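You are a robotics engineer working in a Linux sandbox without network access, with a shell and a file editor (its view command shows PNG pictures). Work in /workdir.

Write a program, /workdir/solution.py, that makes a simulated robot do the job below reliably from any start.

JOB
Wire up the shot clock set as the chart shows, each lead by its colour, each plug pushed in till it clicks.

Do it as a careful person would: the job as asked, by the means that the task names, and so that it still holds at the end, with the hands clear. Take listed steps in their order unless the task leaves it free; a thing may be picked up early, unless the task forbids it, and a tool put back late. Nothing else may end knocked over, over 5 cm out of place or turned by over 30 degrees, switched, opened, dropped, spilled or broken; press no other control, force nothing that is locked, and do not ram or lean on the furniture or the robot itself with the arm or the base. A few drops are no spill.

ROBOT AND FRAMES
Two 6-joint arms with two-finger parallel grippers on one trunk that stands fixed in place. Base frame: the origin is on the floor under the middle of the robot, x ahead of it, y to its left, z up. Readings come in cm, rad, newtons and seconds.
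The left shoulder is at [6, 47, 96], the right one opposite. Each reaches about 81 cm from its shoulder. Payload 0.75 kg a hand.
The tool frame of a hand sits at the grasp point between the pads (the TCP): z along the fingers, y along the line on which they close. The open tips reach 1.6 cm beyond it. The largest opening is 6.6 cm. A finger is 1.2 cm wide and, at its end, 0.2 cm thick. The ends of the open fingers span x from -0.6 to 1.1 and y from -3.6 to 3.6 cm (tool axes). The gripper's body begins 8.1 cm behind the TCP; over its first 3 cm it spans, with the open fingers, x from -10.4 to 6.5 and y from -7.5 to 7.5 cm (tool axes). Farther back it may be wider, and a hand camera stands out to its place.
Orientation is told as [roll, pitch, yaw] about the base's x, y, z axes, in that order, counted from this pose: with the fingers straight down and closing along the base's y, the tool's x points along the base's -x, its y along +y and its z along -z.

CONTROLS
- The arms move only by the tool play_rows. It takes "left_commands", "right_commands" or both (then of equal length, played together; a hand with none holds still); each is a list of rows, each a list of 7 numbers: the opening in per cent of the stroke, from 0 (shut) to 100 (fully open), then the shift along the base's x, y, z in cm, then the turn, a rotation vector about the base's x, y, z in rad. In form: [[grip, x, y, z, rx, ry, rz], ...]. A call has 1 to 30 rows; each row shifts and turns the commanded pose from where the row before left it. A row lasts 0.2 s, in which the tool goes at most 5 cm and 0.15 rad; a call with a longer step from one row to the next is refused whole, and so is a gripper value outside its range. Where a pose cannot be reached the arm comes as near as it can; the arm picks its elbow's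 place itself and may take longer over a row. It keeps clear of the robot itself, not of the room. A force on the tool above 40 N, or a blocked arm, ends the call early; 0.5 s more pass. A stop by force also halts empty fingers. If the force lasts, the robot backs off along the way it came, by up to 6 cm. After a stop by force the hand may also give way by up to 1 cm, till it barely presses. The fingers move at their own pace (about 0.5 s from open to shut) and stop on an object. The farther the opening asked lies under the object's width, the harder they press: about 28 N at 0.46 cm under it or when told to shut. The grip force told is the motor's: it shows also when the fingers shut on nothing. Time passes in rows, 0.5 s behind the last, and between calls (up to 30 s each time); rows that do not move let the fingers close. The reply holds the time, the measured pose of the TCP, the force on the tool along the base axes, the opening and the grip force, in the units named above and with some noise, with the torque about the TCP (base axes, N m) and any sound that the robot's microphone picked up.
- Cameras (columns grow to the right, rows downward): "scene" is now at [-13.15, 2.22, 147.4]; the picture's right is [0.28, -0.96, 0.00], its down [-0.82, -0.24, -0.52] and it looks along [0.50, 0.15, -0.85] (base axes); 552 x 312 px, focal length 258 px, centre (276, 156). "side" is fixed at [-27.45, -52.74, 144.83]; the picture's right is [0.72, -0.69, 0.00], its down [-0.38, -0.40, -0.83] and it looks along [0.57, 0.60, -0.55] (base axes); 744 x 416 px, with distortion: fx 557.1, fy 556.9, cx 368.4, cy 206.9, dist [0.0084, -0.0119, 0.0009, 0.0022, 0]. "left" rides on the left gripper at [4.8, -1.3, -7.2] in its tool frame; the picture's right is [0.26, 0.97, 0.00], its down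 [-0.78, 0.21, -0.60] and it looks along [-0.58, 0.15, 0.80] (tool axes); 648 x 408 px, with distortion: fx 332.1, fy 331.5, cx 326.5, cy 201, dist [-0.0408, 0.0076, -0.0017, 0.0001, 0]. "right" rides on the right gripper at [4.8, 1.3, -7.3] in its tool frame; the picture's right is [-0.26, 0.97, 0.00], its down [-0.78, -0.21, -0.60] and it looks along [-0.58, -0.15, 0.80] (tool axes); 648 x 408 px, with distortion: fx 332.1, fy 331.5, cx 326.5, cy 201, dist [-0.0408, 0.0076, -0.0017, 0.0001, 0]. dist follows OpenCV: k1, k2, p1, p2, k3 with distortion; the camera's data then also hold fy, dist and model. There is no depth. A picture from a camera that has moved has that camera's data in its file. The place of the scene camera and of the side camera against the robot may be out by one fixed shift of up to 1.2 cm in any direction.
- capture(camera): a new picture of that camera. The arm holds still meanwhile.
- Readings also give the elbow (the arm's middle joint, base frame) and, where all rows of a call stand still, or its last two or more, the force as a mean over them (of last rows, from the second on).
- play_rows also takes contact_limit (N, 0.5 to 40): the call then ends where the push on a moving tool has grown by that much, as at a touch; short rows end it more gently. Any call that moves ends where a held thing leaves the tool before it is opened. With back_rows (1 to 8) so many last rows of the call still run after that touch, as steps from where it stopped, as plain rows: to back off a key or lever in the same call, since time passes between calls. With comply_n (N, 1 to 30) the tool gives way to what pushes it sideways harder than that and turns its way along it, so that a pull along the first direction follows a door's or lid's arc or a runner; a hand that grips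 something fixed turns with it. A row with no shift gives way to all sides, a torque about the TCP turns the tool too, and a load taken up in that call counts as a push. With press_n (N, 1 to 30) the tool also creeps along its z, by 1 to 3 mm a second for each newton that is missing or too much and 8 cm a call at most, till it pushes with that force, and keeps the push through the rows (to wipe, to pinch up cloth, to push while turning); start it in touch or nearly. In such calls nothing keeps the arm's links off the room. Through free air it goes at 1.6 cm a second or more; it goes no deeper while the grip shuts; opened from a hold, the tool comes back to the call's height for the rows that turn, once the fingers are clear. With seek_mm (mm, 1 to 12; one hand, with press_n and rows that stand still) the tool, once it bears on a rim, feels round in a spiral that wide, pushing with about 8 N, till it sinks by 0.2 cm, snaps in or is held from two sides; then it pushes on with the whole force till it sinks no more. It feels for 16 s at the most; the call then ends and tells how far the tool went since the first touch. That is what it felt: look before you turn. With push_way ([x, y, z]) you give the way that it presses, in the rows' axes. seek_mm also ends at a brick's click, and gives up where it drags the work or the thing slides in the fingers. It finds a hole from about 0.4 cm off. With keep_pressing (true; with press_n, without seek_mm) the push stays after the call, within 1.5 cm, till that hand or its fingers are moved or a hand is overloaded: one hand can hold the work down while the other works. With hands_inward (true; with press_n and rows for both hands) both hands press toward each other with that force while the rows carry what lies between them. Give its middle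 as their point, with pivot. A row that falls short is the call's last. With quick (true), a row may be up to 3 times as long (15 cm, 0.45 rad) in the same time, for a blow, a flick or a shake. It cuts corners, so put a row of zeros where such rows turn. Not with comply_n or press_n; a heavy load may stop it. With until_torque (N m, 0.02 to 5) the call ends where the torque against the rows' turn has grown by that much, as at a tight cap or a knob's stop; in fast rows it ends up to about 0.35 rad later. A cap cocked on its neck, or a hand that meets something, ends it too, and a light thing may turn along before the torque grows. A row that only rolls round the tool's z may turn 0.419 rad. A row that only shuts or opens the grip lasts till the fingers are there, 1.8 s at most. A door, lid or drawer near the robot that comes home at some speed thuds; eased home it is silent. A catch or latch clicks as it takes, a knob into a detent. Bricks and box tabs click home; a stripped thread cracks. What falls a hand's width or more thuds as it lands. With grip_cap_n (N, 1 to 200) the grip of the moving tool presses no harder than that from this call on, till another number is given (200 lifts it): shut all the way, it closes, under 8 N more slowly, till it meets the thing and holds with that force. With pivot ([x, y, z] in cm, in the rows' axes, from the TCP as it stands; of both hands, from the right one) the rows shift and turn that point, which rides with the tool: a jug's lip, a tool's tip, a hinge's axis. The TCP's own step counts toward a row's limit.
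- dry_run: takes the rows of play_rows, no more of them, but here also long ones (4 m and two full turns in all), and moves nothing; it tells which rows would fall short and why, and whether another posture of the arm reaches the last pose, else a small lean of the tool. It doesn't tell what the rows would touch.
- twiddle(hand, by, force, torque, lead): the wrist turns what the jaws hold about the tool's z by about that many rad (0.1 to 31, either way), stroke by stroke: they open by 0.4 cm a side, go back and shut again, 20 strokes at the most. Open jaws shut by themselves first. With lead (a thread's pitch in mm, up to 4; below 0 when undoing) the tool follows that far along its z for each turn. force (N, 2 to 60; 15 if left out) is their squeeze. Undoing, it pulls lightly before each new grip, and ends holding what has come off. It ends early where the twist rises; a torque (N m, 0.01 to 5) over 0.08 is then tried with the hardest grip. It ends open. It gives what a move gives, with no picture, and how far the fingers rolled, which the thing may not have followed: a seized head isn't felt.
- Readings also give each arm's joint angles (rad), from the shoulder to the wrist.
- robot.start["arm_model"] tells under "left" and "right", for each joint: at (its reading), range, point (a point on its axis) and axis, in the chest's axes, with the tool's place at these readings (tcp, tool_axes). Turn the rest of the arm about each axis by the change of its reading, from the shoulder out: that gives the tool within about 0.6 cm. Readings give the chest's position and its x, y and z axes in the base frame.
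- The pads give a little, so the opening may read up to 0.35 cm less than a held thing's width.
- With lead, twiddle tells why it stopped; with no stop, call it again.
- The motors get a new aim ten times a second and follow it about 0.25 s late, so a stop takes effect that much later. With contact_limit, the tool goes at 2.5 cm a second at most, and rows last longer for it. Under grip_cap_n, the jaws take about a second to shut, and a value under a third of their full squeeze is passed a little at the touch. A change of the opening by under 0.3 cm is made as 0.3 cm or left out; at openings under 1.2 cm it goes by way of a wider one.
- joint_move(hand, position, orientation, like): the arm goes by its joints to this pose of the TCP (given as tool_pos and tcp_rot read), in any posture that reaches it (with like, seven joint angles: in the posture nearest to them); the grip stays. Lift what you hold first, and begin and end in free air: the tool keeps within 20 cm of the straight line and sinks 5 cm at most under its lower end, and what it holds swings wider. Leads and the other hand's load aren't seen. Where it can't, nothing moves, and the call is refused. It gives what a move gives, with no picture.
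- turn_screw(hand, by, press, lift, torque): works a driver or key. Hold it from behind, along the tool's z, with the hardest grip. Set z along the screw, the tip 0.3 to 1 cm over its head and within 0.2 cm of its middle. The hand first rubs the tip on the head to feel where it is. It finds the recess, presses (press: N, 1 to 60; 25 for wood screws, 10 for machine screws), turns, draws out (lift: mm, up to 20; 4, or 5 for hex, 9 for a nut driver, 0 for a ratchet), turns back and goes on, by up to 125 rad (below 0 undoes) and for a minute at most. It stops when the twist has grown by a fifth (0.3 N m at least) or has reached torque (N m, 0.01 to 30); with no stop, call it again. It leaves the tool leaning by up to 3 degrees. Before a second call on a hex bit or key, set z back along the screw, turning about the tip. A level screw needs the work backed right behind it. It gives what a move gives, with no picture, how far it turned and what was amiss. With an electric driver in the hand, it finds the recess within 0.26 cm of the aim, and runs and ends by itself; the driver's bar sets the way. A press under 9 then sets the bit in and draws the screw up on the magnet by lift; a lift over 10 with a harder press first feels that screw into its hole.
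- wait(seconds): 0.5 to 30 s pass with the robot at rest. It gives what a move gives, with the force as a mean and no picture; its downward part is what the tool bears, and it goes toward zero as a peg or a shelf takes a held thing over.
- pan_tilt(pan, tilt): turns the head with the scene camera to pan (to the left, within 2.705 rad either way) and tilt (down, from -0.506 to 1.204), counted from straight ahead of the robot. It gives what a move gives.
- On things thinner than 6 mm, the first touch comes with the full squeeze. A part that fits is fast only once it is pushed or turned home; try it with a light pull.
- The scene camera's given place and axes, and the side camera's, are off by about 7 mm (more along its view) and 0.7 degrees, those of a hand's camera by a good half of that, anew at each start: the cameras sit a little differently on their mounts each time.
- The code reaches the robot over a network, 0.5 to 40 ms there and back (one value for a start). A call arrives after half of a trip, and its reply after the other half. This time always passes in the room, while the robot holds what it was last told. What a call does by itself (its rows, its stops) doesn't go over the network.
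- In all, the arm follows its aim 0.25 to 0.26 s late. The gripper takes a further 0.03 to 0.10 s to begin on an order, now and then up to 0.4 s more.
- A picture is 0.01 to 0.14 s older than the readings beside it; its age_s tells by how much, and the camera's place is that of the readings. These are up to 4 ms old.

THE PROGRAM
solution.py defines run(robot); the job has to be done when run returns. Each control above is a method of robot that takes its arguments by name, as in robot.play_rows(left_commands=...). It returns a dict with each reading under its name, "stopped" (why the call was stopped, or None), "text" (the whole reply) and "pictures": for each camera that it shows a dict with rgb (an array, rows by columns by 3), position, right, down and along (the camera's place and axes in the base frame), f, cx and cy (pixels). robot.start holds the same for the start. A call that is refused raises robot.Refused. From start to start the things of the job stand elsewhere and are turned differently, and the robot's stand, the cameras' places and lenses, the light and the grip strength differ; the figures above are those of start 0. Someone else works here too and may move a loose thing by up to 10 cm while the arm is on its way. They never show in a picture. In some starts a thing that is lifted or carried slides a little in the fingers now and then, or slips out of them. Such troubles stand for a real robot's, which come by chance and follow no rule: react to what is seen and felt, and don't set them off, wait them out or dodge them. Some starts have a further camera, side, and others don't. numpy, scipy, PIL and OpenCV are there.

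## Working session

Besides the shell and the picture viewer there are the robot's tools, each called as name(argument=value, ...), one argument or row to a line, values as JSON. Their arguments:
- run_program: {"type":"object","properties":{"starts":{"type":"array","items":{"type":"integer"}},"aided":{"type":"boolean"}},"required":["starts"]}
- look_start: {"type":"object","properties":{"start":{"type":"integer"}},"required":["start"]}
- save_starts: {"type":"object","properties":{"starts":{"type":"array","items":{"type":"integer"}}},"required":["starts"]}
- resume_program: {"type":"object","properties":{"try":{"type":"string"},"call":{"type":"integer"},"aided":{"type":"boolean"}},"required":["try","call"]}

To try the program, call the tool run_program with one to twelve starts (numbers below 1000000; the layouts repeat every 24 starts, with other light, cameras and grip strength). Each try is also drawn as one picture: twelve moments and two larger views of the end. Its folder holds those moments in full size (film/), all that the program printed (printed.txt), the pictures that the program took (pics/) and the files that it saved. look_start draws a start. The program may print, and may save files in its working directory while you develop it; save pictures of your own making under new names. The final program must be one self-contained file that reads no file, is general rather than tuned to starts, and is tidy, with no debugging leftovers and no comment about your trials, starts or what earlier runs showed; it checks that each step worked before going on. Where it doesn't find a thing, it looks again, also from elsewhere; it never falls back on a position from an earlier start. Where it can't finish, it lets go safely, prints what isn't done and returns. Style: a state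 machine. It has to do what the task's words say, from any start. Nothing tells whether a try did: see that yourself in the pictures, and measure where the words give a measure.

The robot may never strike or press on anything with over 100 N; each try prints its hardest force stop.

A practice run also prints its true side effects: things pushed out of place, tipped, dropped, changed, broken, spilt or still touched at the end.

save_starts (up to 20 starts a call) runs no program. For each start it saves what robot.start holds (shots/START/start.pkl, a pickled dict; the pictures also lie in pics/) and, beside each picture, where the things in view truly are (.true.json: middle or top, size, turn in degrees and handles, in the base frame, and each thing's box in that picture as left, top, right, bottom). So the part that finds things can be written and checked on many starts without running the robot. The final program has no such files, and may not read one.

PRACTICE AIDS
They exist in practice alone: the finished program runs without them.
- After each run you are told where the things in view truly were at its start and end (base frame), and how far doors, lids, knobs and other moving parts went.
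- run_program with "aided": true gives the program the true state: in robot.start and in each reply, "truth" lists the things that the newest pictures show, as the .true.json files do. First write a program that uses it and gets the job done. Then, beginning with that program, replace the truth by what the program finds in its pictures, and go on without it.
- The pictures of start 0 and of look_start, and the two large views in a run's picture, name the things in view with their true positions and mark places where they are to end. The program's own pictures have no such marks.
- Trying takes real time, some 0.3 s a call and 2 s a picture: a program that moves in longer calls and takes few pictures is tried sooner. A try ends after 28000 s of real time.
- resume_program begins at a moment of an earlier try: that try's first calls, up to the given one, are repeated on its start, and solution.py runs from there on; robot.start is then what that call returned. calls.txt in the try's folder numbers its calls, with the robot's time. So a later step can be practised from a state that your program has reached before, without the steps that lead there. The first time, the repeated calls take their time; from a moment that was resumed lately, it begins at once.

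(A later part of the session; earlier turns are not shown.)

```bash
cd /workdir && cat src/30_face.py src/40_plug.py
```

```text
# ---------------------------------------------------------------------------- the labelled front of the set

def arc(x, y, rx, ry, first, last):
    return [(x + rx * np.cos(a), y + ry * np.sin(a)) for a in np.radians(np.linspace(first, last, 13))]


GLYPHS = {  # letter: (advance, strokes) in hundredths of the type size
    "A": (72, [[(9, 0), (36, 66), (63, 0)], [(20, 23), (52, 23)]]),
    "C": (72, [arc(39, 34, 27.5, 29.5, 35, 325)]),
    "D": (72, [[(14, 6), (14, 63), *arc(35, 34.5, 27, 28.5, 90, -90), (14, 6)]]),
    "H": (72, [[(14, 0), (14, 69)], [(58, 0), (58, 69)], [(14, 35), (58, 35)]]),
    "I": (28, [[(14, 0), (14, 69)]]),
    "K": (72, [[(14, 0), (14, 69)], [(60, 69), (14, 24)], [(32, 39), (63, 0)]]),
    "L": (61, [[(14, 69), (14, 6), (58, 6)]]),
    "N": (72, [[(13, 0), (13, 69), (59, 0), (59, 69)]]),
    "O": (78, [arc(39, 34, 27.5, 29.5, 0, 360)]),
    "P": (67, [[(14, 0), (14, 63), *arc(39, 46.5, 17, 16.5, 90, -90), (14, 30)]]),
    "R": (72, [[(14, 0), (14, 63), *arc(43, 47.5, 17, 15.5, 90, -90), (14, 32)], [(42, 32), (62, 0)]]),
    "S": (67, [arc(33, 50, 20, 14, 15, 260) + arc(34, 20, 22, 15, 80, -170)]),
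    "T": (61, [[(1, 63), (60, 63)], [(30.5, 63), (30.5, 0)]]),
    "U": (72, [[(13, 69), *arc(36, 27, 22.5, 22, 180, 360), (58.5, 69)]]),
    "W": (94, [[(7, 69), (26, 2), (47, 67), (68, 2), (87, 69)]]),
}


class Front:
    """A drawing of the sockets' rings and labels, and the search for them in a picture."""

    CELL = 0.04
    LEFT, TOP = 43.0, 84.0
    SHAPE = (360, 2100)

    def __init__(self):
        fine = 4
        cell = self.CELL / fine
        canvas = np.zeros(np.multiply(self.SHAPE, fine), np.uint8)
        self.marks = []  # (y, z, half width, half height) of each ring and letter

        def cells(y, z):
            return np.stack([self.LEFT - y, self.TOP - z], -1) / cell + (fine - 1) / 2

        def stroke(y, z, width):
            line = np.round(16 * cells(y, z)).astype(np.int32)
            cv2.polylines(canvas, [line], False, 255, round(width / cell), cv2.LINE_AA, 4)

        for middle, word, width in SOCKETS.values():
            advances = [GLYPHS[letter][0] - 7.4 * (word[i:i + 2] in ("AT", "TA")) for i, letter in enumerate(word)]
            size, left = width / sum(advances), middle + 0.02 + width / 2
            for letter, advance in zip(word, advances):
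                for line in map(np.array, GLYPHS[letter][1]):
                    stroke(left - size * line[:, 0], LABEL_Z + size * (line[:, 1] - 34.5), 13 * size)
                self.marks.append((left - size * advance / 2, LABEL_Z, 0.55, 0.7))
                left -= size * advance
            (first, top), (last, foot) = cells(middle + np.array([2.5, -2.5]),
                                               LABEL_Z + size * np.array([35, -35])).round().astype(int)
            canvas[:top, first:last] = canvas[foot:, first:last] = 0
            angles = np.linspace(0, 2 * np.pi, 41)
            stroke(middle + 0.41 * np.cos(angles), SOCKET_Z + 0.41 * np.sin(angles), 0.07)
            self.marks.append((middle, SOCKET_Z, 0.6, 0.6))
        drawing = cv2.resize(canvas, self.SHAPE[::-1], interpolation=cv2.INTER_AREA).astype(np.float32)
        self.drawings = {blur: cv2.GaussianBlur(drawing, (0, 0), blur) for blur in (1.0, 1.5, 2.5)}
        rows, columns = np.indices(self.SHAPE)
        self.grid = np.stack([0 * rows, self.LEFT - self.CELL * columns, self.TOP - self.CELL * rows], -1)
        self.grain = np.random.default_rng(0).random(self.SHAPE, np.float32)

    def ink(self, view, camera, hidden):
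        """The thin light strokes of the picture, laid flat on the front; camera is in the set's frame."""
        pixels = view.project(self.grid, camera).astype(np.float32)
        flat = cv2.remap(view.rgb[..., 1:].mean(2), pixels, None, cv2.INTER_CUBIC, borderMode=cv2.BORDER_REPLICATE)
        shown = cv2.remap((~hidden).astype(np.uint8), pixels, None, cv2.INTER_NEAREST)
        strokes = cv2.morphologyEx(cv2.GaussianBlur(flat, (0, 0), 0.7), cv2.MORPH_TOPHAT, np.ones((11, 11), np.uint8))
        return strokes * shown + self.grain

    def match(self, ink, blur, mark, reach):
        """How well a patch of the drawing fits within reach, and the point where it fits best."""
        y, z, half_width, half_height = mark
        column, row = round((self.LEFT - y) / self.CELL), round((self.TOP - z) / self.CELL)
        wide, high, reach = (int(length / self.CELL) for length in (half_width, half_height, reach))
        top, left = max(row - high - reach, 0), max(column - wide - reach, 0)
        window = ink[top:row + high + reach + 1, left:column + wide + reach + 1]
        if window.max() < 7:
            return 0.0, None
        patch = self.drawings[blur][row - high:row + high + 1, column - wide:column + wide + 1]
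        fits = cv2.matchTemplate(window, patch, cv2.TM_CCOEFF_NORMED)
        i, j = np.unravel_index(fits.argmax(), fits.shape)
        if not (0 < i < fits.shape[0] - 1 and 0 < j < fits.shape[1] - 1):
            return 0.0, None
        across = left + wide - column + j + summit(*fits[i, j - 1:j + 2])
        down = top + high - row + i + summit(*fits[i - 1:i + 2, j])
        return fits[i, j], (0.0, y - across * self.CELL, z - down * self.CELL)

    def locate(self, view, camera, spread, hidden):
        """Corrects the camera's pose in the set's frame, which is known with the covariance spread.

        Gives (step, its covariance, the marks that were seen) or None.
        """
        weigh = np.linalg.cholesky(np.linalg.inv(spread)).T

        def solve(points, pixels, noise, step):
            def misses(trial):
                return view.project(points, nudged(camera, trial)) - pixels

            fit = least_squares(lambda trial: np.r_[soften(misses(trial).ravel() / noise), weigh @ trial], step)
            return fit.x, np.linalg.inv(fit.jac.T @ fit.jac), np.linalg.norm(misses(fit.x), axis=1) < 3 * noise

        def refine(step):
            for reach, blur, least, noise in ((0.5, 1.5, 0.6, 1.2), (0.3, 1.0, 0.7, 0.5), (0.2, 1.0, 0.7, 0.3)):
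                guess = nudged(camera, step)
                ink = self.ink(view, guess, hidden)
                pairs = [((0.0, *mark[:2]), point) for mark in self.marks
                         for fit, point in [self.match(ink, blur, mark, reach)] if fit > least]
                if not pairs:
                    return None
                points, seen = np.array(pairs).transpose(1, 0, 2)
                step, covariance, good = solve(points, view.project(seen, guess), noise, step)
            return (step, covariance, points[good]) if good.any() else None

        best = refine(np.zeros(6))
        if best is None or len(best[2]) < 5:
            ink = cv2.GaussianBlur(self.ink(view, camera, hidden), (0, 0), 2.2)
            words = [(middle, LABEL_Z + 0.65, 2.2, 1.7) for middle, _, _ in SOCKETS.values()]
            hits = sorted(((*self.match(ink, 2.5, word, 4.5), word) for word in words), key=lambda hit: -hit[0])
            for fit, point, word in hits[:3]:
                if fit > 0.45:
                    step = solve(np.array([(0.0, *word[:2])]), view.project([point], camera), 0.5, np.zeros(6))[0]
                    other = refine(step)
                    if other is not None and len(other[2]) > max(4, 0 if best is None else len(best[2])):
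                        best = other
        return best


class Survey:
    """A Kalman filter for the pose of the set and for the offsets of both arms' joints."""

    SET_SPREAD = np.array([2.0, 2.5, 0.15, 0.004, 0.012, 0.06])
    JOINT_SPREAD = np.radians([0.8, 0.7, 0.6, 2.5, 2.0, 2.5])
    VIEW_SPREAD = np.repeat([0.06, 0.005], 3)
    DRIFT = np.r_[0.01, 0.01, 0, 0, 0, 0.0002, np.tile(JOINT_SPREAD / 40, 2)]
    JOINTS = {"left": slice(6, 12), "right": slice(12, 18)}

    def __init__(self):
        self.front = Front()
        self.frame = np.eye(4)
        self.offsets = {side: np.zeros(6) for side in self.JOINTS}
        self.covariance = np.diag(np.r_[self.SET_SPREAD, self.JOINT_SPREAD, self.JOINT_SPREAD] ** 2)

    def restart(self, frame):
        """Takes a rough pose of the set and forgets the one known before."""
        self.frame = frame
        self.covariance[:6] = self.covariance[:, :6] = 0
        self.covariance[:6, :6] = np.diag(self.SET_SPREAD ** 2)

    def observe(self, arm, view, hidden, fewest=4):
        """Learns from the labels in a hand camera's view and corrects its pose. Gives the marks seen."""
        tool, jacobian = arm.chain.jacobian(view.joints + self.offsets[arm.side])
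        eye = (tool @ arm.mount)[:3, 3]

        def lever(origin):
            return np.block([[np.eye(3), -cross_matrix(eye - origin)], [np.zeros((3, 3)), np.eye(3)]])

        into_set = np.kron(np.eye(2), self.frame[:3, :3].T)
        pivot = apply(self.frame, (0, 0, SOCKET_Z))
        effect = np.zeros((6, 18))
        effect[:, :6] = -into_set @ lever(pivot)
        effect[:, self.JOINTS[arm.side]] = into_set @ lever(tool[:3, 3]) @ jacobian
        play = into_set @ lever(tool[:3, 3]) * self.VIEW_SPREAD
        self.covariance += np.diag(self.DRIFT ** 2)
        spread = effect @ self.covariance @ effect.T + play @ play.T
        camera = inverse(self.frame) @ tool @ arm.mount
        found = self.front.locate(view, camera, spread, hidden)
        if found is None or len(found[2]) < fewest:
            return np.zeros((0, 3))
        step, covariance, marks = found
        gain = self.covariance @ effect.T @ np.linalg.inv(spread)
        change = gain @ step
        self.covariance -= gain @ (spread - covariance) @ gain.T
        self.frame = nudged(shifted(self.frame, pivot - self.frame[:3, 3]), change[:6]) @ pose((0, 0, -SOCKET_Z))
        for side, joints in self.JOINTS.items():
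            self.offsets[side] += change[joints]
        view.pose = self.frame @ nudged(camera, step)
        return marks

    def socket(self, name):
        """The pose of a plug that is fully in that socket."""
        return self.frame @ pose((0, SOCKETS[name][0], SOCKET_Z))


def find_horn(view):
    """A rough pose of the set, from the red horn in the head camera's view, or None."""
    red = (colour_score(view.rgb, "red") > 0.5).astype(np.uint8)
    red = cv2.morphologyEx(red, cv2.MORPH_OPEN, np.ones((3, 3), np.uint8))
    count, labels, stats, _ = cv2.connectedComponentsWithStats(red)
    corners = box_corners((0, 27.5, BOARD_Z), DEVICES["horn"][1])
    best, best_miss = None, 3.0
    for label in range(1, count):
        left, top, width, height, _ = stats[label]
        seen = np.array([left, top, left + width, top + height]) - 0.5
        middle = view.at_height([(seen[:2] + seen[2:]) / 2], corners[:, 2].mean())[0]
        if not (30 < middle[0] < 90 and abs(middle[1]) < 70):
            continue

        def misses(place):
            pixels = view.project(corners + (*place, 0))
            return np.r_[pixels.min(0), pixels.max(0)] - seen

        fit = least_squares(misses, (middle - corners.mean(0))[:2])
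        if np.abs(fit.fun).mean() < best_miss:
            best, best_miss = pose((*fit.x, 0)), np.abs(fit.fun).mean()
    return best


# ---------------------------------------------------------------------------- plugs in the picture

def colour_score(rgb, colour):
    """About 1 where a pixel has a lead's colour, about 0 on wood and on dark things."""
    red, green, blue = np.moveaxis(cv2.GaussianBlur(rgb, (0, 0), 0.7), -1, 0)
    if colour == "red":
        score = ((red - np.maximum(green, blue)) / (red + 12) - 0.25) / 0.3
    elif colour == "blue":
        score = ((blue - red) / (blue + 15) - 0.15) / 0.35
    elif colour == "yellow":
        score = ((np.minimum(green, red) - blue) / (green + 10) - 0.45) / 0.3 * np.clip((green / (red + 1) - 0.55) / 0.15, 0, 1)
    else:
        score = (np.minimum(np.minimum(red, green), blue) - 100) / 90
    return np.clip(score, 0, 1)


def lathe(profile, sides):
    angles = (np.arange(sides) + 0.5) * 2 * np.pi / sides
    return np.array([(x, radius * np.cos(a), radius * np.sin(a)) for x, radius in profile for a in angles])


PARTS = {"pin": lathe(PIN, 16), "barrel": lathe(BARREL, 8), "boot": lathe(BOOT, 12)}


def contour(view, camera):
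    """The outline of each part of a plug, as its points, their pixels and the outward normals there."""
    eye, covered, result = camera[0, 3], [], {}
    for name, corners in sorted(PARTS.items(), key=lambda part: max(part[1][:, 0].min() - eye, eye - part[1][:, 0].max())):
        flat = view.project(corners, camera).astype(np.float32)
        order = cv2.convexHull(flat, returnPoints=False)[:, 0]
        points, normals = [], []
        for a, b in zip(order, np.roll(order, -1)):
            count = max(1, round(np.linalg.norm(flat[b] - flat[a]) / 2))
            points += [corners[a] + (corners[b] - corners[a]) * (i + 0.5) / count for i in range(count)]
            normals += [unit(flat[b] - flat[a])[::-1] * (1, -1)] * count
        points, normals = np.array(points), np.array(normals)
        pixels = view.project(points, camera)
        shown = view.holds(pixels) & [all(cv2.pointPolygonTest(hull, pixel, True) < -1.5 for hull in covered)
                                      for pixel in map(tuple, pixels)]
        shown &= sample(view.fingers.astype(np.uint8), pixels[None])[0] == 0
        result[name] = points[shown], pixels[shown], normals[shown]
        covered.append(flat[order])
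    return result


def fit_plug(sights, colour, guess, spread, reaches=(8, 5, 3, 2, 2)):
    """Fits the plug's outline to views, each given with its camera's pose in the frame of the guess.

    spread tells how far off the guess may be in its own axes. Gives the pose and the share of
    the barrel's outline that was found there.
    """
    images = [{"barrel": colour_score(view.rgb, colour), "pin": cv2.GaussianBlur(view.rgb, (0, 0), 0.7),
               "boot": -np.minimum(cv2.GaussianBlur(view.rgb.max(2), (0, 0), 0.7), 90)} for view, _ in sights]
    least = {"barrel": 0.2, "boot": 6, "pin": 12}

    def placed(step):
        return guess @ pose(step[:3], turn(step[3:] * (0, 1, 1)) @ turn(step[3:] * (1, 0, 0)))

    step = np.zeros(6)
    for reach in reaches:
        pairs = []
        for (view, camera), image in zip(sights, images):
            for name, (points, pixels, normals) in contour(view, inverse(placed(step)) @ camera).items():
                if len(points) and (name != "pin" or reach <= 3):
                    edges, found = find_edges(image[name], pixels, normals, reach, least[name])
                    if reach <= 2:
                        edges, sharp = find_edges(image["pin"], edges, normals, 2, 8)
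                        found &= sharp
                    pairs.append((name, view, camera, points, edges, normals, found))

        def misses(trial, only=None):
            frame = placed(trial)
            return np.concatenate([[]] + [((view.project(apply(frame, points), camera) - edges) * normals).sum(1)[found]
                                          for name, view, camera, points, edges, normals, found in pairs if only in (None, name)])

        step = least_squares(lambda trial: np.r_[soften(misses(trial) * 4 / reach, 1.0) / 2, trial / spread], step).x
    expected = sum(len(pair[3]) for pair in pairs if pair[0] == "barrel")
    return placed(step), np.sum(np.abs(misses(step, "barrel")) < 1) / max(expected, 12)


# Points about the barrel's middle, with the colour (+1) or its absence (-1) that a plug shows there.
PROBES = [(weight, np.array([(x, y, 0.0) for x in xs for y in ys])) for weight, xs, ys in (
    (1.0, np.linspace(-1.25, 1.25, 6), (-0.5, 0, 0.5)),
    (-0.4, (-1, 0, 1), (-1.15, 1.15)),
    (-0.5, (2.5, 3.0, 3.5, 4.0), (0,)),
    (0.3, (-2.9, -3.3), (0,)))]
BOOT_PROBE = np.array([(-1.9, 0, 0.2), (-2.15, 0, 0.2)])
LYING_SPREAD = np.array([0.6, 0.6, 0.25, 0.4, 0.07, 0.15])
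BARREL_MIDDLE = np.array([-1.5, 0, 0])


def find_plugs(view, colour, z, hidden):
    """The poses of the plugs of a colour that lie at about the height z."""
    score = colour_score(view.rgb, colour) * ~hidden
    dark = np.clip((90 - view.rgb.max(2)) / 35, 0, 1) * ~hidden
    thickness = cv2.distanceTransform((score > 0.5).astype(np.uint8), cv2.DIST_L2, 5)
    rows, columns = np.nonzero(thickness > 2.5)
    if not len(rows):
        return []
    middles = view.at_height(np.c_[columns, rows], z)
    depth = (middles - view.pose[:3, 3]) @ view.pose[:3, 2]
    radius = thickness[rows, columns] * depth / view.focal[0]
    middles = np.unique(np.round(5 * middles[(radius > 0.4) & (radius < 1.3) & (depth < 60)]), axis=0)[:20000] / 5
    if not len(middles):
        return []
    middles[:, 2] = z
    yaws = np.arange(0, 360, 8)

    def mean_at(image, points, yaw):
        return sample(image, view.project(middles[:, None] + points @ heading(yaw).T)).mean(1)

    merit = np.array([sum(weight * mean_at(score, points, yaw) for weight, points in PROBES)
                      + 0.3 * mean_at(dark, BOOT_PROBE, yaw) for yaw in yaws])
    plugs = []
    while merit.max() > 0.9:
        yaw, place = np.unravel_index(merit.argmax(), merit.shape)
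        guess = pose(middles[place], heading(yaws[yaw])) @ pose(-BARREL_MIDDLE)
        plug, share = fit_plug([(view, view.pose)], colour, guess, LYING_SPREAD)
        dbg('      cand', colour, round(merit.max(), 2), round(share, 2), plug[:3, 3], round(yaw_of(plug)))
        if share > 0.55:
            plugs.append(plug)
        merit[:, (np.abs(apply(inverse(guess), middles) - BARREL_MIDDLE) < (2.2, 1.0, 9)).all(1)] = 0
    return plugs
```

```bash
cd /workdir && cat src/50_arm.py dev/debug.py dev/exp4.py dev/build.sh
```

```text
# ---------------------------------------------------------------------------- the arms

class Chain:
    """The kinematics of one arm."""

    def __init__(self, model, chest):
        moving = [i for i, axis in enumerate(model["axis"]) if np.any(axis)]
        self.moving = moving
        self.zero = np.array(model["at"])[moving]
        self.limits = np.array(model["range"])[moving]
        self.points = np.array(model["point"])[moving] + chest
        self.axes = unit(np.array(model["axis"])[moving])
        self.tool = pose(np.add(model["tcp"], chest), Rotation.from_matrix(np.transpose(model["tool_axes"])).as_matrix())

    def jacobian(self, joints):
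        """The tool's pose, and its step per rad of each joint."""
        frame, axes, points = np.eye(4), [], []
        for axis, point, angle in zip(self.axes, self.points, joints - self.zero):
            axes.append(frame[:3, :3] @ axis)
            points.append(apply(frame, point))
            rotation = turn(axis * angle)
            frame = frame @ pose(point - rotation @ point, rotation)
        tool = frame @ self.tool
        return tool, np.vstack([np.cross(axes, tool[:3, 3] - np.array(points)).T, np.transpose(axes)])

    def forward(self, joints):
        return self.jacobian(joints)[0]

    def solve(self, goal, joints):
        """The joints near the given ones that bring the tool to the goal, and whether they do."""
        weights = np.repeat([1.0, 20.0], 3)
        for _ in range(30):
            tool, jacobian = self.jacobian(joints)
            miss = difference(goal, tool) * weights
            if np.abs(miss).max() < 0.002:
                return joints, True
            jacobian = jacobian * weights[:, None]
            step = np.linalg.solve(jacobian.T @ jacobian + 0.02 * np.eye(6), jacobian.T @ miss)
            joints = joints + step * min(1.0, 0.4 / np.abs(step).max())
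        return joints, False


class Arm:
    """One arm. Its goals and its pose are true ones: the joints' offsets and friction are allowed for."""

    STROKE = 6.6
    FRICTION = np.radians([0.1, 0.55, 0.45, 0.15, 0.15, 0.15])  # how far each joint trails its aim

    def __init__(self, robot, side, survey):
        self.robot, self.side, self.survey = robot, side, survey
        self.chain = Chain(robot.start["arm_model"][side], np.array(robot.start["chest position"]))
        self.read(robot.start)
        self.aim = self.joints.copy()   # the joints of the commanded pose
        self.wanted = self.joints.copy()  # the joints that the last move was to reach
        self.bias = np.zeros(6)         # the middle of the band in which the joints rest, from the aim
        self.grip = 100.0
        self.nominal_mount = inverse(self.chain.forward(self.joints)) @ View(robot.start["pictures"][side]).pose
        self.mount = self.nominal_mount

    def read(self, reply):
        axes = Rotation.from_euler("xyz", reply[self.side + "_tcp_rot"]).as_matrix() @ FINGERS_DOWN
        told = np.array(reply[self.side + "_joint angles"])[self.chain.moving]
        self.joints = self.chain.solve(pose(reply[self.side + "_tool_pos"], axes), told)[0]
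        self.opening = reply[self.side + "_gripper_width"]
        self.force = np.array(reply[self.side + "_force"])
        self.reply = reply

    @property
    def offsets(self):
        return self.survey.offsets[self.side]

    @property
    def tool(self):
        return self.chain.forward(self.joints + self.offsets)

    def look(self):
        view = View(self.robot.capture(camera=self.side)["pictures"][self.side])
        self.joints = view.joints = self.chain.solve(view.pose @ inverse(self.nominal_mount), self.joints)[0]
        view.pose = self.tool @ self.mount
        view.fingers = view.outline(finger_solids(self.opening), self.mount, grow=2)
        return view

    def play(self, steps, **options):
        rows = [[self.grip, *map(float, step)] for step in steps]
        self.read(self.robot.play_rows(**{self.side + "_commands": rows}, **options))
        return self.reply

    def set_opening(self, opening, **options):
        self.grip = float(np.clip(100 * opening / self.STROKE, 0, 100))
        return self.play(np.zeros((2, 6)), **options)

    def steer(self, aims, speed):
        """Moves the commanded pose in straight lines through the poses of these joints."""
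        steps, here, before = [], self.chain.forward(self.aim), self.joints
        for there in map(self.chain.forward, aims):
            step = difference(there, here)
            count = int(np.ceil(max(np.linalg.norm(step[:3]) / speed, np.linalg.norm(step[3:]) / 0.13, 1e-6)))
            steps += [step / count] * count
            here = there
        steps.append(np.zeros(6))
        for first in range(0, len(steps), 30):
            if self.play(steps[first:first + 30])["stopped"]:
                self.aim = self.joints + self.bias
                return False
        self.aim = aims[-1]
        return True

    def trace(self, goals, joints=None):
        """The joints at each goal, reached in straight lines, or None if the way is not feasible."""
        joints = self.joints + self.offsets if joints is None else joints
        here, result = self.chain.forward(joints), []
        for goal in goals:
            step = difference(goal, here)
            count = int(np.ceil(max(np.linalg.norm(step[:3]) / 3, np.linalg.norm(step[3:]) / 0.15, 1e-6)))
            for part in np.linspace(0, 1, count + 1)[1:]:
                before = joints
                joints, reached = self.chain.solve(nudged(here, step * part), joints)
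                if not reached:
                    return None
            result.append((joints - self.offsets, joints - before))
            here = goal
        return result

    def move(self, *goals, speed=3.0):
        """Goes in straight lines through the goals. False if it was stopped or cannot get there."""
        way = self.trace(goals)
        if way is None:
            return False
        aims = [joints + self.bias + np.tanh(stride / 0.004) * self.FRICTION for joints, stride in way]
        self.wanted = way[-1][0]
        if not self.steer(aims, speed):
            return False
        self.bias += 0.3 * np.clip(self.wanted - self.joints, -0.01, 0.01)
        return True

    def creep(self, goal, gain=0.7):
        """A short step that goes on from the last one and makes good what that one missed."""
        joints, reached = self.chain.solve(goal, self.joints + self.offsets)
        lag = self.aim - self.wanted + gain * (self.wanted - self.joints)
        self.wanted = joints - self.offsets
        return reached and self.steer([self.wanted + lag], 0.6)


# ---- development only
import pickle as _pk, time as _tm
np.set_printoptions(precision=2, suppress=True, linewidth=200)
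_LOG = open('log.txt', 'w')
_SPY = []
def dbg(*a): print('#%d' % len(_SPY[0].calls) if _SPY else '', *a, file=_LOG, flush=True)
def _eul(p): return Rotation.from_matrix(p[:3, :3]).as_euler('xyz', degrees=True)
class _Spy:
    def __init__(s, r):
        s.r = r; s.start = r.start; s.Refused = r.Refused; s.calls = []; s.old = []
        if 'RESUME' in globals():
            s.start, old = _pk.load(open('/workdir/runs/%s/calls.pkl' % RESUME[0], 'rb')); s.old = old[:RESUME[1]]
    def __getattr__(s, n):
        def f(**k):
            if len(s.calls) < len(s.old):
                c = s.old[len(s.calls)]; assert c[0] == n, (len(s.calls), c[0], n); s.calls.append(c); e = dict(c[2])
                if 'refused' in e: raise s.Refused(e['refused'])
                e['pictures'] = {c: {**p, 'rgb': cv2.imdecode(p['rgb'], 1)} for c, p in e['pictures'].items()}
                return e
            try: d = getattr(s.r, n)(**k)
            except s.Refused as x:
                s.calls.append((n, k, {'refused': str(x)})); dbg('REFUSED', n, x); raise
            e = dict(d)
            if 'pictures' in e: e['pictures'] = {c: {**p, 'rgb': cv2.imencode('.png', np.ascontiguousarray(p['rgb']))[1]} for c, p in e['pictures'].items()}
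            s.calls.append((n, k, e))
            if d.get('heard'): dbg('HEARD', d['heard'])
            if d.get('stopped'): dbg('STOPPED', d['stopped'])
            return d
        return f
_VIEWS = {}
_look = Arm.look
def _spy_look(a):
    v = _look(a); _VIEWS[len(_SPY[0].calls)] = (v, a.mount, a.opening, a.survey.frame, a.side); return v
Arm.look = _spy_look
_run = run
def run(robot):
    spy = _Spy(robot); _SPY.append(spy)
    try: _run(spy)
    finally:
        _pk.dump((spy.start, spy.calls), open('calls.pkl', 'wb'))
        _pk.dump({k: dict({n: x for n, x in v.__dict__.items() if n in ('pose', 'focal', 'centre', 'dist', 'size', 'joints')}, mount=m, opening=o, frame=f, side=s) for k, (v, m, o, f, s) in _VIEWS.items()}, open('views.pkl', 'wb'))

def run(robot):
    sv=Survey(); L=Arm(robot,'left',sv); R=Arm(robot,'right',sv)
    R.move(pose((34,-34,100),hand_axes(0,0))); L.move(pose((30,48,104),hand_axes(0,0)))
    robot.pan_tilt(pan=0.1,tilt=0.85)
    v=View(robot.capture(camera='scene')['pictures']['scene']); sv.restart(find_horn(v))
    for A,p in ((L,(32,40,94)),(R,(32,-20,94))):
        A.move(pose(p,hand_axes(0,-15))); v=A.look(); A.mount=fit_mount([v],A.opening,A.nominal_mount)
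    def obs(A):
        v=A.look(); k=sv.observe(A,v,v.fingers); v.marks=k; return v
    for A,views in ((L,[(-15,29,93,0,5),(-11,27,82,0,28),(-11,12,83,15,25),(-13,6,88,-15,10)]),(R,[(-15,-16,93,0,5),(-11,-7,82,0,28),(-11,-22,83,-15,25),(-13,-8,88,25,10)])):
        for x,y,z,yaw,t in views:
            g=sv.frame@pose((x,y,z),hand_axes(yaw,t)); A.move(g); dbg('move',difference(g,A.tool)); obs(A)
        A.move(pose((32,30 if A is L else -30,95),hand_axes(0,0)))
    def hid(v): return v.fingers|v.outline([apply(sv.frame,box_corners(*b)) for b in DEVICES.values()],grow=3)
    for A,colour,z0,over,socks in ((R,'white',74.7,(38,-10,94),['console SWITCH']),(L,'red',73.7,(34,38,94),['clock HORN','clock INPUT'])):
      for sock in socks:
        A.set_opening(6.6); A.move(pose(over,hand_axes(0,-30))); v=A.look()
        P=find_plugs(v,colour,z0,hid(v))
        if not P: dbg('none'); continue
        p=max(P,key=lambda p:p[0,3]); A.set_opening(3.0)
        def grasp(p):
            ax=hand_axes(yaw_of(p),30); return pose(apply(p,[-1.9,0,0])-ax@[.305,0,1.2],ax)
        g=grasp(p); A.move(shifted(g,[0,0,14]),shifted(g,[0,0,6])); v1=A.look()
        p,q=fit_plug([(v1,v1.pose)],colour,p,LYING_SPREAD,reaches=(16,8,5,3,2,2)); dbg('hover',p[:3,3],_eul(p),q); g=grasp(p)
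        A.move(shifted(g,[0,0,3])); A.creep(shifted(g,[0,0,2.2]),1); v2=A.look()
        p,q=fit_plug([(v1,v1.pose),(v2,v2.pose)],colour,p,LYING_SPREAD); dbg('low',p[:3,3],_eul(p),q); g=grasp(p)
        for h in (1.4,.8,.35,0): A.creep(shifted(g,[0,0,h])); dbg(' down',difference(shifted(g,[0,0,h]),A.tool),A.force)
        A.set_opening(0); dbg('closed',A.opening,A.reply[A.side+'_grip_force'])
        hold=inverse(A.tool)@p; hold[1,3]=0; HS=np.array([.3,.08,.3,.4,.1,.04])
        def refit(v):
            h,q=fit_plug([(v,A.mount)],colour,hold,HS); dbg('  hold',h[:3,3],_eul(h),round(q,2)); return h
        dbg('  guess',hold[:3,3],_eul(hold)); hold=refit(A.look())
        A.move(shifted(g,[0,0,6])); hold=refit(A.look())
        def at(d,off=(0,0)):
            s=sv.socket(sock)@pose((-3-d,*off)); h=hold.copy()
            x=hold[:3,0]; y=unit(np.array([0,1,0])-x*x[1]); h[:3,:3]=np.c_[x,y,np.cross(x,y)]
            return s@inverse(h)
        def tip(): return apply(inverse(sv.socket(sock))@A.tool@hold,[3,0,0])
        A.move(shifted(at(6),[0,0,3]),at(5),at(3.5))
        for d in (2.8,2.1,1.5,1.0,.6,.35):
            A.creep(at(d),1 if d>2.5 else .7)
            if d in (2.1,1.0,.35): v=obs(A); dbg(' marks',len(v.marks)); hold=refit(v); dbg('  seen tip',apply(inverse(sv.socket(sock))@v.pose@inverse(A.mount)@hold,[3,0,0]))
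            dbg(' tip',d,tip(),A.force)
        K=np.array([58,265,260,70,180,60.])*100
        way=sv.frame[:3,0]; F0=A.force.copy(); lag=A.aim-A.wanted+.5*(A.wanted-A.joints); f=0
        for k in range(40):
            t0=tip(); goal=at(-t0[0]-.25); q=A.chain.solve(goal,A.joints+A.offsets)[0]; J=A.chain.jacobian(q)[1]
            ok=A.steer([q-A.offsets+lag+J[:3].T@way*f/K],.6); t1=tip()
            e=difference(goal,A.tool); e[:3]-=way*(e[:3]@way)
            if t1[0]>.45: e[:2]=0
            lag=lag+.6*np.linalg.solve(J.T@np.diag([1,1,1,400,400,400.])@J+.5*np.eye(6),J.T@(e*[1,1,1,400,400,400]))
            t=A.reply['text']; dbg(' push',k,'f',f,t1,_eul(inverse(sv.socket(sock))@A.tool@hold),A.force-F0,A.reply.get('sound') or '')
            if 'click' in t or not ok: dbg(A.reply.keys(),t); break
            f=f+2 if t1[0]-t0[0]<.1 else max(0,f-(2 if t1[0]-t0[0]>.3 else 0))
            if f>(8 if t1[0]<.45 else 22): break
            if k%4==3: hold=refit(A.look())
        refit(A.look()); robot.capture(camera='side')
        A.steer([A.joints+A.bias],3); A.set_opening(3.0); obs(A); A.move(shifted(A.tool,[-3,0,4])); obs(A)
        A.move(shifted(A.tool,[-8,0,8]))
      A.move(pose((32,30 if A is L else -30,95),hand_axes(0,0)))
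#!/bin/sh
cd /workdir; cat src/[1-8]*.py "$@" > solution.py; python3 -m py_compile solution.py
```

```bash
cd /workdir && cat dev/exp6a.py dev/exp6b.py dev/show.py dev/truth.py dev/tr2.py dev/replay.py; ls runs/009_start3 runs/009_start3/film; cat runs/009_start3/printed.txt | head -50; cat runs/009_start3/log.txt | tail -90
```

```text
def run(robot):
    sv=Survey(); L=Arm(robot,'left',sv); R=Arm(robot,'right',sv)
    R.move(pose((34,-34,100),hand_axes(0,0))); L.move(pose((30,48,104),hand_axes(0,0)))
    robot.pan_tilt(pan=0.1,tilt=0.85)
    v=View(robot.capture(camera='scene')['pictures']['scene']); sv.restart(find_horn(v))
    for A,p in ((L,(32,40,94)),(R,(32,-20,94))):
        A.move(pose(p,hand_axes(0,-15))); v=A.look(); A.mount=fit_mount([v],A.opening,A.nominal_mount)
    def obs(A):
        v=A.look(); k=sv.observe(A,v,v.fingers); v.marks=k; return v
    for A,views in ((L,[(-15,29,93,0,5),(-11,27,82,0,28),(-11,12,83,15,25),(-13,6,88,-15,10)]),(R,[(-15,-16,93,0,5),(-11,-7,82,0,28),(-11,-22,83,-15,25),(-13,-8,88,25,10)])):
        for x,y,z,yaw,t in views:
            g=sv.frame@pose((x,y,z),hand_axes(yaw,t)); A.move(g); dbg('move',difference(g,A.tool)); obs(A)
        A.move(pose((32,30 if A is L else -30,95),hand_axes(0,0)))
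    def hid(v): return v.fingers|v.outline([apply(sv.frame,box_corners(*b)) for b in DEVICES.values()],grow=3)
    for A,colour,z0,over,socks in ((R,'white',74.7,(38,-10,94),['console SWITCH']),(L,'red',73.7,(34,38,94),['clock HORN','clock INPUT'])):
      for sock in socks:
        A.set_opening(6.6); A.move(pose(over,hand_axes(0,-30))); v=A.look()
        P=find_plugs(v,colour,z0,hid(v))
        if not P: dbg('none'); continue
        p=max(P,key=lambda p:p[0,3]); A.set_opening(3.0)
        def grasp(p):
            ax=hand_axes(yaw_of(p),30); return pose(apply(p,[-1.9,0,0])-ax@[.305,0,1.2],ax)
        g=grasp(p); A.move(shifted(g,[0,0,14]),shifted(g,[0,0,6])); v1=A.look()
        p,q=fit_plug([(v1,v1.pose)],colour,p,LYING_SPREAD,reaches=(16,8,5,3,2,2)); dbg('hover',p[:3,3],_eul(p),q); g=grasp(p)
        A.move(shifted(g,[0,0,3])); A.creep(shifted(g,[0,0,2.2]),1); v2=A.look()
        p,q=fit_plug([(v1,v1.pose),(v2,v2.pose)],colour,p,LYING_SPREAD); dbg('low',p[:3,3],_eul(p),q); g=grasp(p)
        for h in (1.4,.8,.35,0): A.creep(shifted(g,[0,0,h])); dbg(' down',difference(shifted(g,[0,0,h]),A.tool),A.force)
        A.set_opening(0); dbg('closed',A.opening,A.reply[A.side+'_grip_force'])
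        hold=inverse(A.tool)@p; hold[1,3]=0; HS=np.array([.3,.08,.3,.4,.1,.04])
        def refit(v):
            h,q=fit_plug([(v,A.mount)],colour,hold,HS); dbg('  hold',h[:3,3],_eul(h),round(q,2)); return h
        dbg('  guess',hold[:3,3],_eul(hold)); hold=refit(A.look())
        A.move(shifted(g,[0,0,6])); hold=refit(A.look())
        def at(d,off=(0,0)):
            s=sv.socket(sock)@pose((-3-d,*off)); h=hold.copy()
            x=hold[:3,0]; y=unit(np.array([0,1,0])-x*x[1]); h[:3,:3]=np.c_[x,y,np.cross(x,y)]
            return s@inverse(h)
        def tip(): return apply(inverse(sv.socket(sock))@A.tool@hold,[3,0,0])
        A.move(shifted(at(6),[0,0,3]),at(5),at(3.5))
        for d in (2.8,2.1,1.5,1.0,.6,.35):
            A.creep(at(d),1 if d>2.5 else .7)
            if d in (2.1,1.0,.35): v=obs(A); dbg(' marks',len(v.marks)); hold=refit(v); dbg('  seen tip',apply(inverse(sv.socket(sock))@v.pose@inverse(A.mount)@hold,[3,0,0]))
            dbg(' tip',d,tip(),A.force)
        K=np.array([58,265,260,70,180,60.])*100
        way=sv.frame[:3,0]; F0=A.force.copy(); lag=A.aim-A.wanted+.5*(A.wanted-A.joints); f=0
        for k in range(40):
            if len(_SPY[0].calls)>=RESUME[1]: return trial(**locals())
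            t0=tip(); goal=at(-t0[0]-.25); q=A.chain.solve(goal,A.joints+A.offsets)[0]; J=A.chain.jacobian(q)[1]
            ok=A.steer([q-A.offsets+lag+J[:3].T@way*f/K],.6); t1=tip()
            e=difference(goal,A.tool); e[:3]-=way*(e[:3]@way)
            if t1[0]>.45: e[:2]=0
            lag=lag+.6*np.linalg.solve(J.T@np.diag([1,1,1,400,400,400.])@J+.5*np.eye(6),J.T@(e*[1,1,1,400,400,400]))
            t=A.reply['text']; dbg(' push',k,'f',f,t1,_eul(inverse(sv.socket(sock))@A.tool@hold),A.force-F0,A.reply.get('sound') or '')
            if 'click' in t or not ok: dbg(A.reply.keys(),t); break
            f=f+2 if t1[0]-t0[0]<.1 else max(0,f-(2 if t1[0]-t0[0]>.3 else 0))
            if f>(8 if t1[0]<.45 else 22): break
            if k%4==3: hold=refit(A.look())
        refit(A.look()); robot.capture(camera='side')
        A.steer([A.joints+A.bias],3); A.set_opening(3.0); obs(A); A.move(shifted(A.tool,[-3,0,4])); obs(A)
        A.move(shifted(A.tool,[-8,0,8]))
      A.move(pose((32,30 if A is L else -30,95),hand_axes(0,0)))

RESUME=('009_start3',156)
def trial(A,sv,sock,at,tip,lag,K,way,F0,hold,refit,**kw):
    def rep(t):
        r=A.reply; P=[t for t in r['truth'] if t['name']=='red plug' and t['centre'][2]>76]; D=[t for t in r['truth'] if t['name']=='shot clock']
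        dbg(t,tip(),_eul(inverse(sv.socket(sock))@A.tool@hold),A.force-F0,r['left_torque'],[(p['centre'],p['tilt']) for p in P],[(p['centre'][:2],p['yaw']) for p in D],r.get('heard',''))
        return r.get('heard')
    def aim(f,ang):
        mouth=sv.socket(sock); goal=mouth@pose((0,0,0),heading(*ang))@inverse(mouth)@at(-tip()[0]-.15)
        q=A.chain.solve(goal,A.joints+A.offsets)[0]; J=A.chain.jacobian(q)[1]
        return q-A.offsets+lag+J[:3].T@way*f/K
    A.look()
    for f in (6,8):
      for ang in [(0,0,0),(2,0,0),(4,0,0),(0,0,0),(-2,0,0),(-4,0,0),(0,0,0),(0,2,0),(0,4,0),(0,0,0),(0,-2,0),(0,-4,0),(0,0,0),(0,0,10),(0,0,-10),(0,0,10),(0,0,0)]:
        A.steer([aim(f,ang)],.6)
        if rep((f,ang)): return
    A.look()
import sys,pickle,cv2,numpy as np
# usage: show.py rundir cols scale [x0,y0,x1,y1] call numbers or ranges a-b (all captures in it)
d,cols,sc=sys.argv[1],int(sys.argv[2]),float(sys.argv[3]); a=sys.argv[4:]; box=None
if ',' in a[0]: box=list(map(int,a.pop(0).split(',')))
st,calls=pickle.load(open(d+'/calls.pkl','rb')); ims=[]
for t in a:
    lo,hi=(map(int,t.split('-')) if '-' in t else (int(t),int(t)))
    for k in range(lo,min(hi,len(calls))+1):
        if calls[k-1][0]!='capture': continue
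        for c,p in calls[k-1][2]['pictures'].items():
            im=cv2.imdecode(p['rgb'],1)[...,::-1]
            if c in('left','right'): im=im[::-1,::-1]
            im=cv2.resize(np.ascontiguousarray(im),(648,408))
            if box: im=im[box[1]:box[3],box[0]:box[2]]
            im=cv2.resize(im,None,fx=sc,fy=sc,interpolation=cv2.INTER_CUBIC if sc>1 else cv2.INTER_AREA)
            cv2.putText(im,'%d %s'%(k,c),(5,15),0,0.5,(0,255,255),1); ims.append(im)
while len(ims)%cols: ims.append(ims[0]*0)
cv2.imwrite('/workdir/dev/a.png',np.vstack([np.hstack(ims[j:j+cols]) for j in range(0,len(ims),cols)]))
import sys,pickle
st,calls=pickle.load(open(sys.argv[1]+'/calls.pkl','rb')); last={}
for i,(n,k,r) in enumerate([('start',{},st)]+calls):
    T=r.get('truth') or []
    out=[]
    for t in T:
        if 'lead' in t['name']: continue
        key=(tuple(t['centre']),t.get('tilt'),t.get('yaw') if 'plug' not in t['name'] else 0)
        if key not in last.setdefault(t['name'],[])[-2:] : out.append('%s %s y%s t%s'%(t['name'],t['centre'],t.get('yaw'),t.get('tilt'))); last[t['name']].append(key)
    if out: print(i,'; '.join(out))
import pickle,sys,numpy as np
d,lo,hi,col,dev,side=sys.argv[1],int(sys.argv[2]),int(sys.argv[3]),sys.argv[4],sys.argv[5],sys.argv[6]
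st,calls=pickle.load(open(d+'/calls.pkl','rb'))
for i in range(lo-1,min(hi,len(calls))):
    r=calls[i][2]
    if side+'_force' not in r: continue
    P=[t for t in r['truth'] if t['name']==col+' plug' and t['centre'][2]>76]; D=[t for t in r['truth'] if t['name']==dev]
    print(i+1,[(p['centre'],p['tilt'],p['foot_top_z']) for p in P],[(p['centre'][:2],p['yaw']) for p in D],r[side+'_force'],r[side+'_torque'],r.get('heard',''))
import pickle,sys,importlib.util,numpy as np,cv2,os
sys.path.insert(0,'/workdir')
np.set_printoptions(precision=2,suppress=True,linewidth=220)
def load(path,cut=True):
    src=open(path).read()
    if cut and '# ---- development only' in src: src=src[:src.index('# ---- development only')]+'\ndef dbg(*a): pass\n'
    import types; m=types.ModuleType('sol'+str(abs(hash(path)))); sys.modules[m.__name__]=m; exec(compile(src,path,'exec'),m.__dict__); return m
class Fake:
    class Refused(Exception): pass
    def __init__(s,d): s.start,s.calls=pickle.load(open(d+'/calls.pkl','rb')); s.i=0
    def __getattr__(s,n):
        def f(**k):
            m,kk,e=s.calls[s.i]; s.i+=1; assert m==n,(s.i,m,n)
            e=dict(e)
            if 'pictures' in e: e['pictures']={c:{**p,'rgb':cv2.imdecode(p['rgb'],1)} for c,p in e['pictures'].items()}
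            return e
        return f
def overlay(S,view,camera,img=None,sc=4,col=(0,255,0)):
    c=S.contour(view,camera); allp=np.vstack([v[1] for v in c.values()]+[view.project([[0,0,0]],camera)])
    mid=((allp.min(0)+allp.max(0))/2).round().astype(int); h=max(45,int(np.ptp(allp,axis=0).max()/2+12)); sc=360/(2*h)
    M=np.array([[-sc,0,180+sc*mid[0]],[0,-sc,180+sc*mid[1]]])
    im=cv2.warpAffine(view.rgb[...,::-1].astype(np.uint8),M,(360,360),flags=cv2.INTER_CUBIC)
    for p in allp[:-1]: cv2.circle(im,tuple((16*(M@[*p,1])).round().astype(int)),12,col,-1,cv2.LINE_AA,4)
    return im
def sheet(ims,cols,out='/workdir/dev/a.png'):
    ims=list(ims)
    while len(ims)%cols: ims.append(ims[0]*0)
    cv2.imwrite(out,np.vstack([np.hstack(ims[j:j+cols]) for j in range(0,len(ims),cols)]))
def views(S,d):
    st,calls=pickle.load(open(d+'/calls.pkl','rb')); V={}
    for k,m in pickle.load(open(d+'/views.pkl','rb')).items():
        v=S.View.__new__(S.View); v.__dict__.update(m); v.rgb=cv2.imdecode(calls[k-1][2]['pictures'][m['side']]['rgb'],1).astype(np.float32)
        v.fingers=v.outline(S.finger_solids(v.opening),v.mount,grow=2); V[k]=v
    return V
runs/009_start3:
calls.pkl
calls.txt
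film
film.png
log.txt
pics
printed.txt
solution.py
views.pkl

runs/009_start3/film:
00_0s.png
01_16s.png
02_40s.png
03_58s.png
04_73s.png
05_89s.png
06_112s.png
07_133s.png
08_157s.png
09_185s.png
10_231s.png
11_258s.png
#179   hold [-1.25 -0.1   1.97] [-179.3   -28.29 -176.53] 0.8
#180  push 32 f 10 [ 5.84  0.24 -0.02] [ 2.63  0.08 -0.27] [-13.6   1.9   4.4] 
#181  push 33 f 10 [ 5.85  0.24 -0.04] [ 2.4   0.31 -0.2 ] [-16.3   2.5   3. ] 
#182  push 34 f 12 [ 6.12  0.26 -0.02] [ 2.34 -0.05 -0.21] [-11.9   0.4   2.8] 
#183  push 35 f 12 [ 6.44  0.26 -0.03] [ 2.37 -0.22 -0.15] [-12.5   0.    1.7] 
#184   hold [-1.24 -0.09  2.  ] [-179.91  -28.78 -176.46] 0.76
#185  push 36 f 10 [ 6.48  0.25 -0.08] [ 1.81  0.17 -0.32] [-15.5   2.8   3.7] 
#186  push 37 f 12 [6.83 0.29 0.  ] [ 1.86 -0.13 -0.09] [-10.9  -0.2   0.1] 
#187  push 38 f 10 [ 6.91  0.33 -0.04] [ 1.75 -0.    0.5 ] [-16.5   2.7   2. ] 
#188  push 39 f 12 [7.3  0.32 0.14] [ 1.84 -0.24  0.19] [-7.9 -3.2  1.6] 
#189   hold [-1.18 -0.1   2.04] [-179.39  -30.43 -176.21] 0.75
#190   hold [-1.18 -0.11  2.02] [-179.8   -30.41 -176.12] 0.71
#200       cand red 1.55 1.0 [29.61 39.48 73.53] 88
#200       cand red 0.96 0.11 [27.65 14.16 73.73] -22
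#203 hover [29.53 39.38 73.63] [-3.42  2.28 88.28] 0.9875
#206 low [29.59 39.44 73.53] [-11.41   0.83  88.15] 0.5166666666666667
#207  down [-0.01  0.    0.08  0.   -0.   -0.  ] [-0.5 -0.7  3.9]
#208  down [ 0.   -0.09  0.03  0.    0.   -0.  ] [ 0.5 -0.7  3.3]
#209  down [ 0.16 -0.12  0.   -0.   -0.   -0.  ] [-1.4  1.9  5.4]
#210  down [ 0.29 -0.21  0.08 -0.01 -0.01  0.  ] [-5.5  4.2  5.2]
#211 closed 1.32 33.0
#211   guess [-1.27  0.    2.07] [168.34 -30.92 179.91]
#212   hold [-1.36  0.01  2.14] [ 173.64  -30.4  -179.95] 0.36
#214   hold [-1.32 -0.    2.06] [-178.05  -30.45 -179.83] 0.98
#216  tip 2.8 [-2.72 -0.23  0.04] [-7.   6.4  4.1]
#218  marks 5
#218   hold [-1.38  0.02  2.12] [-179.46  -29.77  179.88] 1.0
#218   seen tip [-2.12 -0.03  0.04]
#218  tip 2.1 [-2.1  -0.06  0.04] [-7.5  7.2  4.1]
#219  tip 1.5 [-1.43 -0.02 -0.06] [-7.3  6.6  3.2]
#221  marks 0
#221   hold [-1.38  0.01  2.1 ] [-179.49  -29.61 -179.98] 0.95
#221   seen tip [-0.94 -0.02  0.02]
#221  tip 1.0 [-0.94 -0.02  0.02] [-5.7  6.4  3.6]
#222  tip 0.6 [-0.62 -0.13 -0.03] [-7.7  7.   3.3]
#224  marks 0
#224   hold [-1.41  0.02  2.13] [-178.47  -29.28 -179.91] 0.95
#224   seen tip [-0.32 -0.09  0.02]
#224  tip 0.35 [-0.32 -0.09  0.02] [-8.2  7.5  3. ]
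#225  push 0 f 0 [ 0.04  0.14 -0.03] [1.39 0.18 0.29] [1.3 0.  0.2] 
#226  push 1 f 0 [ 0.27 -0.06 -0.02] [ 1.51 -0.04  0.12] [ 0.7 -0.6 -0.6] 
#227  push 2 f 0 [ 0.52  0.08 -0.02] [1.62 0.06 0.07] [ 0.8 -0.5 -0.4] 
#228  push 3 f 0 [ 0.69 -0.06 -0.01] [1.53 0.06 0.13] [-0.1 -0.4  0.4] 
#229   hold [-1.35  0.01  2.07] [-177.38  -29.92  179.98] 0.95
#230  push 4 f 0 [ 0.96 -0.07  0.13] [ 2.8  -0.22 -0.26] [ 4.5 -4.3  1.4] 
#231  push 5 f 0 [ 1.11  0.1  -0.08] [2.69 0.06 0.26] [ 0.8 -0.9  0.3] 
#232  push 6 f 0 [ 1.31  0.1  -0.08] [2.6  0.07 0.27] [-0.5 -0.7  0.4] 
#233  push 7 f 0 [ 1.6   0.06 -0.  ] [ 2.57 -0.11 -0.22] [ 1.6 -2.4  0.4] 
#234   hold [-1.35  0.02  2.06] [-176.73  -29.88  179.8 ] 0.95
#235  push 8 f 0 [ 1.76  0.04 -0.04] [ 3.15 -0.13 -0.13] [ 1.4 -1.7  0.8] 
#236  push 9 f 0 [ 1.96  0.14 -0.06] [ 3.15 -0.1  -0.12] [ 0.5 -0.5  0.4] 
#237  push 10 f 0 [ 2.16 -0.04 -0.03] [ 3.16  0.19 -0.33] [-0.2 -0.6  1. ] 
#238  push 11 f 0 [2.36 0.05 0.05] [3.07 0.18 0.03] [ 1.9 -3.3 -0.2] 
#239   hold [-1.37 -0.    2.09] [-178.19  -29.63 -179.67] 0.88
#240  push 12 f 0 [ 2.54  0.02 -0.01] [ 2.11  0.24 -0.04] [ 0.6 -0.6 -1.1] 
#241  push 13 f 0 [ 2.78 -0.03  0.08] [ 2.03  0.19 -0.03] [-0.2 -0.3 -0.9] 
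#242  push 14 f 0 [ 3.01  0.16 -0.09] [1.93 0.21 0.02] [ 0.4 -0.8  1.7] 
#243  push 15 f 0 [ 3.17  0.15 -0.04] [1.94 0.1  0.02] [ 0.9 -1.8  1.3] 
#244   hold [-1.33  0.    2.05] [-176.62  -30.2  -179.96] 0.86
#245  push 16 f 0 [3.4  0.17 0.07] [ 3.6  -0.11  0.26] [ 0.5 -0.3  1.3] 
#246  push 17 f 0 [ 3.5   0.16 -0.04] [ 3.5  -0.12  0.31] [ 0.2 -1.7  2. ] 
#247  push 18 f 0 [ 3.64  0.16 -0.04] [ 3.5  -0.13 -0.09] [-0.2 -1.4  0.3] 
#248  push 19 f 0 [3.78 0.11 0.05] [ 3.46 -0.1  -0.23] [-0.2 -1.1  0.6] 
#249   hold [-1.35  0.    2.07] [-176.93  -29.94 -179.88] 0.86
#250  push 20 f 0 [3.92 0.16 0.04] [ 3.   -0.06 -0.17] [ 0.  -0.8  0.4] 
#251  push 21 f 0 [ 4.15  0.04 -0.04] [ 3.   -0.03 -0.27] [ 2.  -1.5  0.6] 
#252  push 22 f 0 [ 4.34  0.12 -0.01] [ 3.16 -0.17  0.1 ] [0.3 0.  1.1] 
#253  push 23 f 0 [ 4.43  0.09 -0.02] [3.   0.28 0.04] [-0.5 -1.1 -0.6] 
#254   hold [-1.33 -0.01  2.05] [-178.21  -29.95 -179.75] 0.9
#255  push 24 f 2 [4.94 0.48 0.16] [ 1.73 -0.25  0.37] [-1.2  0.5  0.1] 
#256  push 25 f 0 [ 5.11  0.22 -0.08] [1.96 0.34 0.26] [-2.6  0.8  0.1] 
#257  push 26 f 0 [ 5.46  0.27 -0.04] [ 1.84 -0.07  0.28] [ 3.7 -2.4  0.1] 
#258  push 27 f 0 [ 5.7   0.23 -0.06] [ 1.99 -0.07 -0.15] [-2.6  0.5  0.5] 
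#259   hold [-1.33  0.01  2.05] [-178.04  -30.13  179.96] 0.98
#260  push 28 f 0 [ 5.8   0.24 -0.08] [ 2.01  0.16 -0.12] [-0.5 -0.6  0.3] 
#261  push 29 f 0 [ 5.82  0.24 -0.07] [ 1.85  0.34 -0.08] [-1.7 -0.3  0.3] 
#262  push 30 f 2 [ 5.96  0.28 -0.08] [2.01 0.15 0.11] [-3.1  0.8  0.5] 
#263  push 31 f 2 [ 5.98  0.29 -0.08] [1.96 0.15 0.08] [-4.5 -1.5  2.1] 
#264   hold [-1.32  0.    2.04] [-177.4   -30.15 -179.97] 0.95
#265  push 32 f 4 [ 6.04  0.27 -0.07] [ 2.71 -0.14  0.04] [-5.6 -1.1  1.7] 
#266  push 33 f 6 [6.27 0.26 0.04] [ 2.82 -0.32 -0.42] [-7.8  0.1 -0.6] 
#267  push 34 f 6 [ 6.38  0.2  -0.02] [ 2.46 -0.02 -0.32] [-9.   0.   0.4] 
#268  push 35 f 6 [6.47 0.19 0.03] [ 2.37 -0.03 -0.15] [-8.2 -0.4  0.2] 
#269   hold [-1.34  0.    2.06] [-178.44  -30.1  -179.85] 0.98
#270  push 36 f 8 [6.64 0.13 0.11] [ 1.36 -0.23  0.02] [-9.  -0.5 -1.2] 
#271  push 37 f 8 [6.84 0.08 0.2 ] [ 1.47 -0.3   0.37] [-9.1 -1.7  0. ] 
#272  push 38 f 8 [6.9  0.03 0.22] [ 1.42 -0.12  0.47] [-10.5  -0.3   2.4] 
#273  push 39 f 10 [7.01 0.   0.2 ] [1.36 0.09 0.34] [-12.3  -2.5   2.6] 
#274   hold [-1.29  0.01  2.07] [-177.84  -31.51  179.9 ] 0.83
#275   hold [-1.31  0.01  2.09] [-178.15  -31.34  179.92] 0.83
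```

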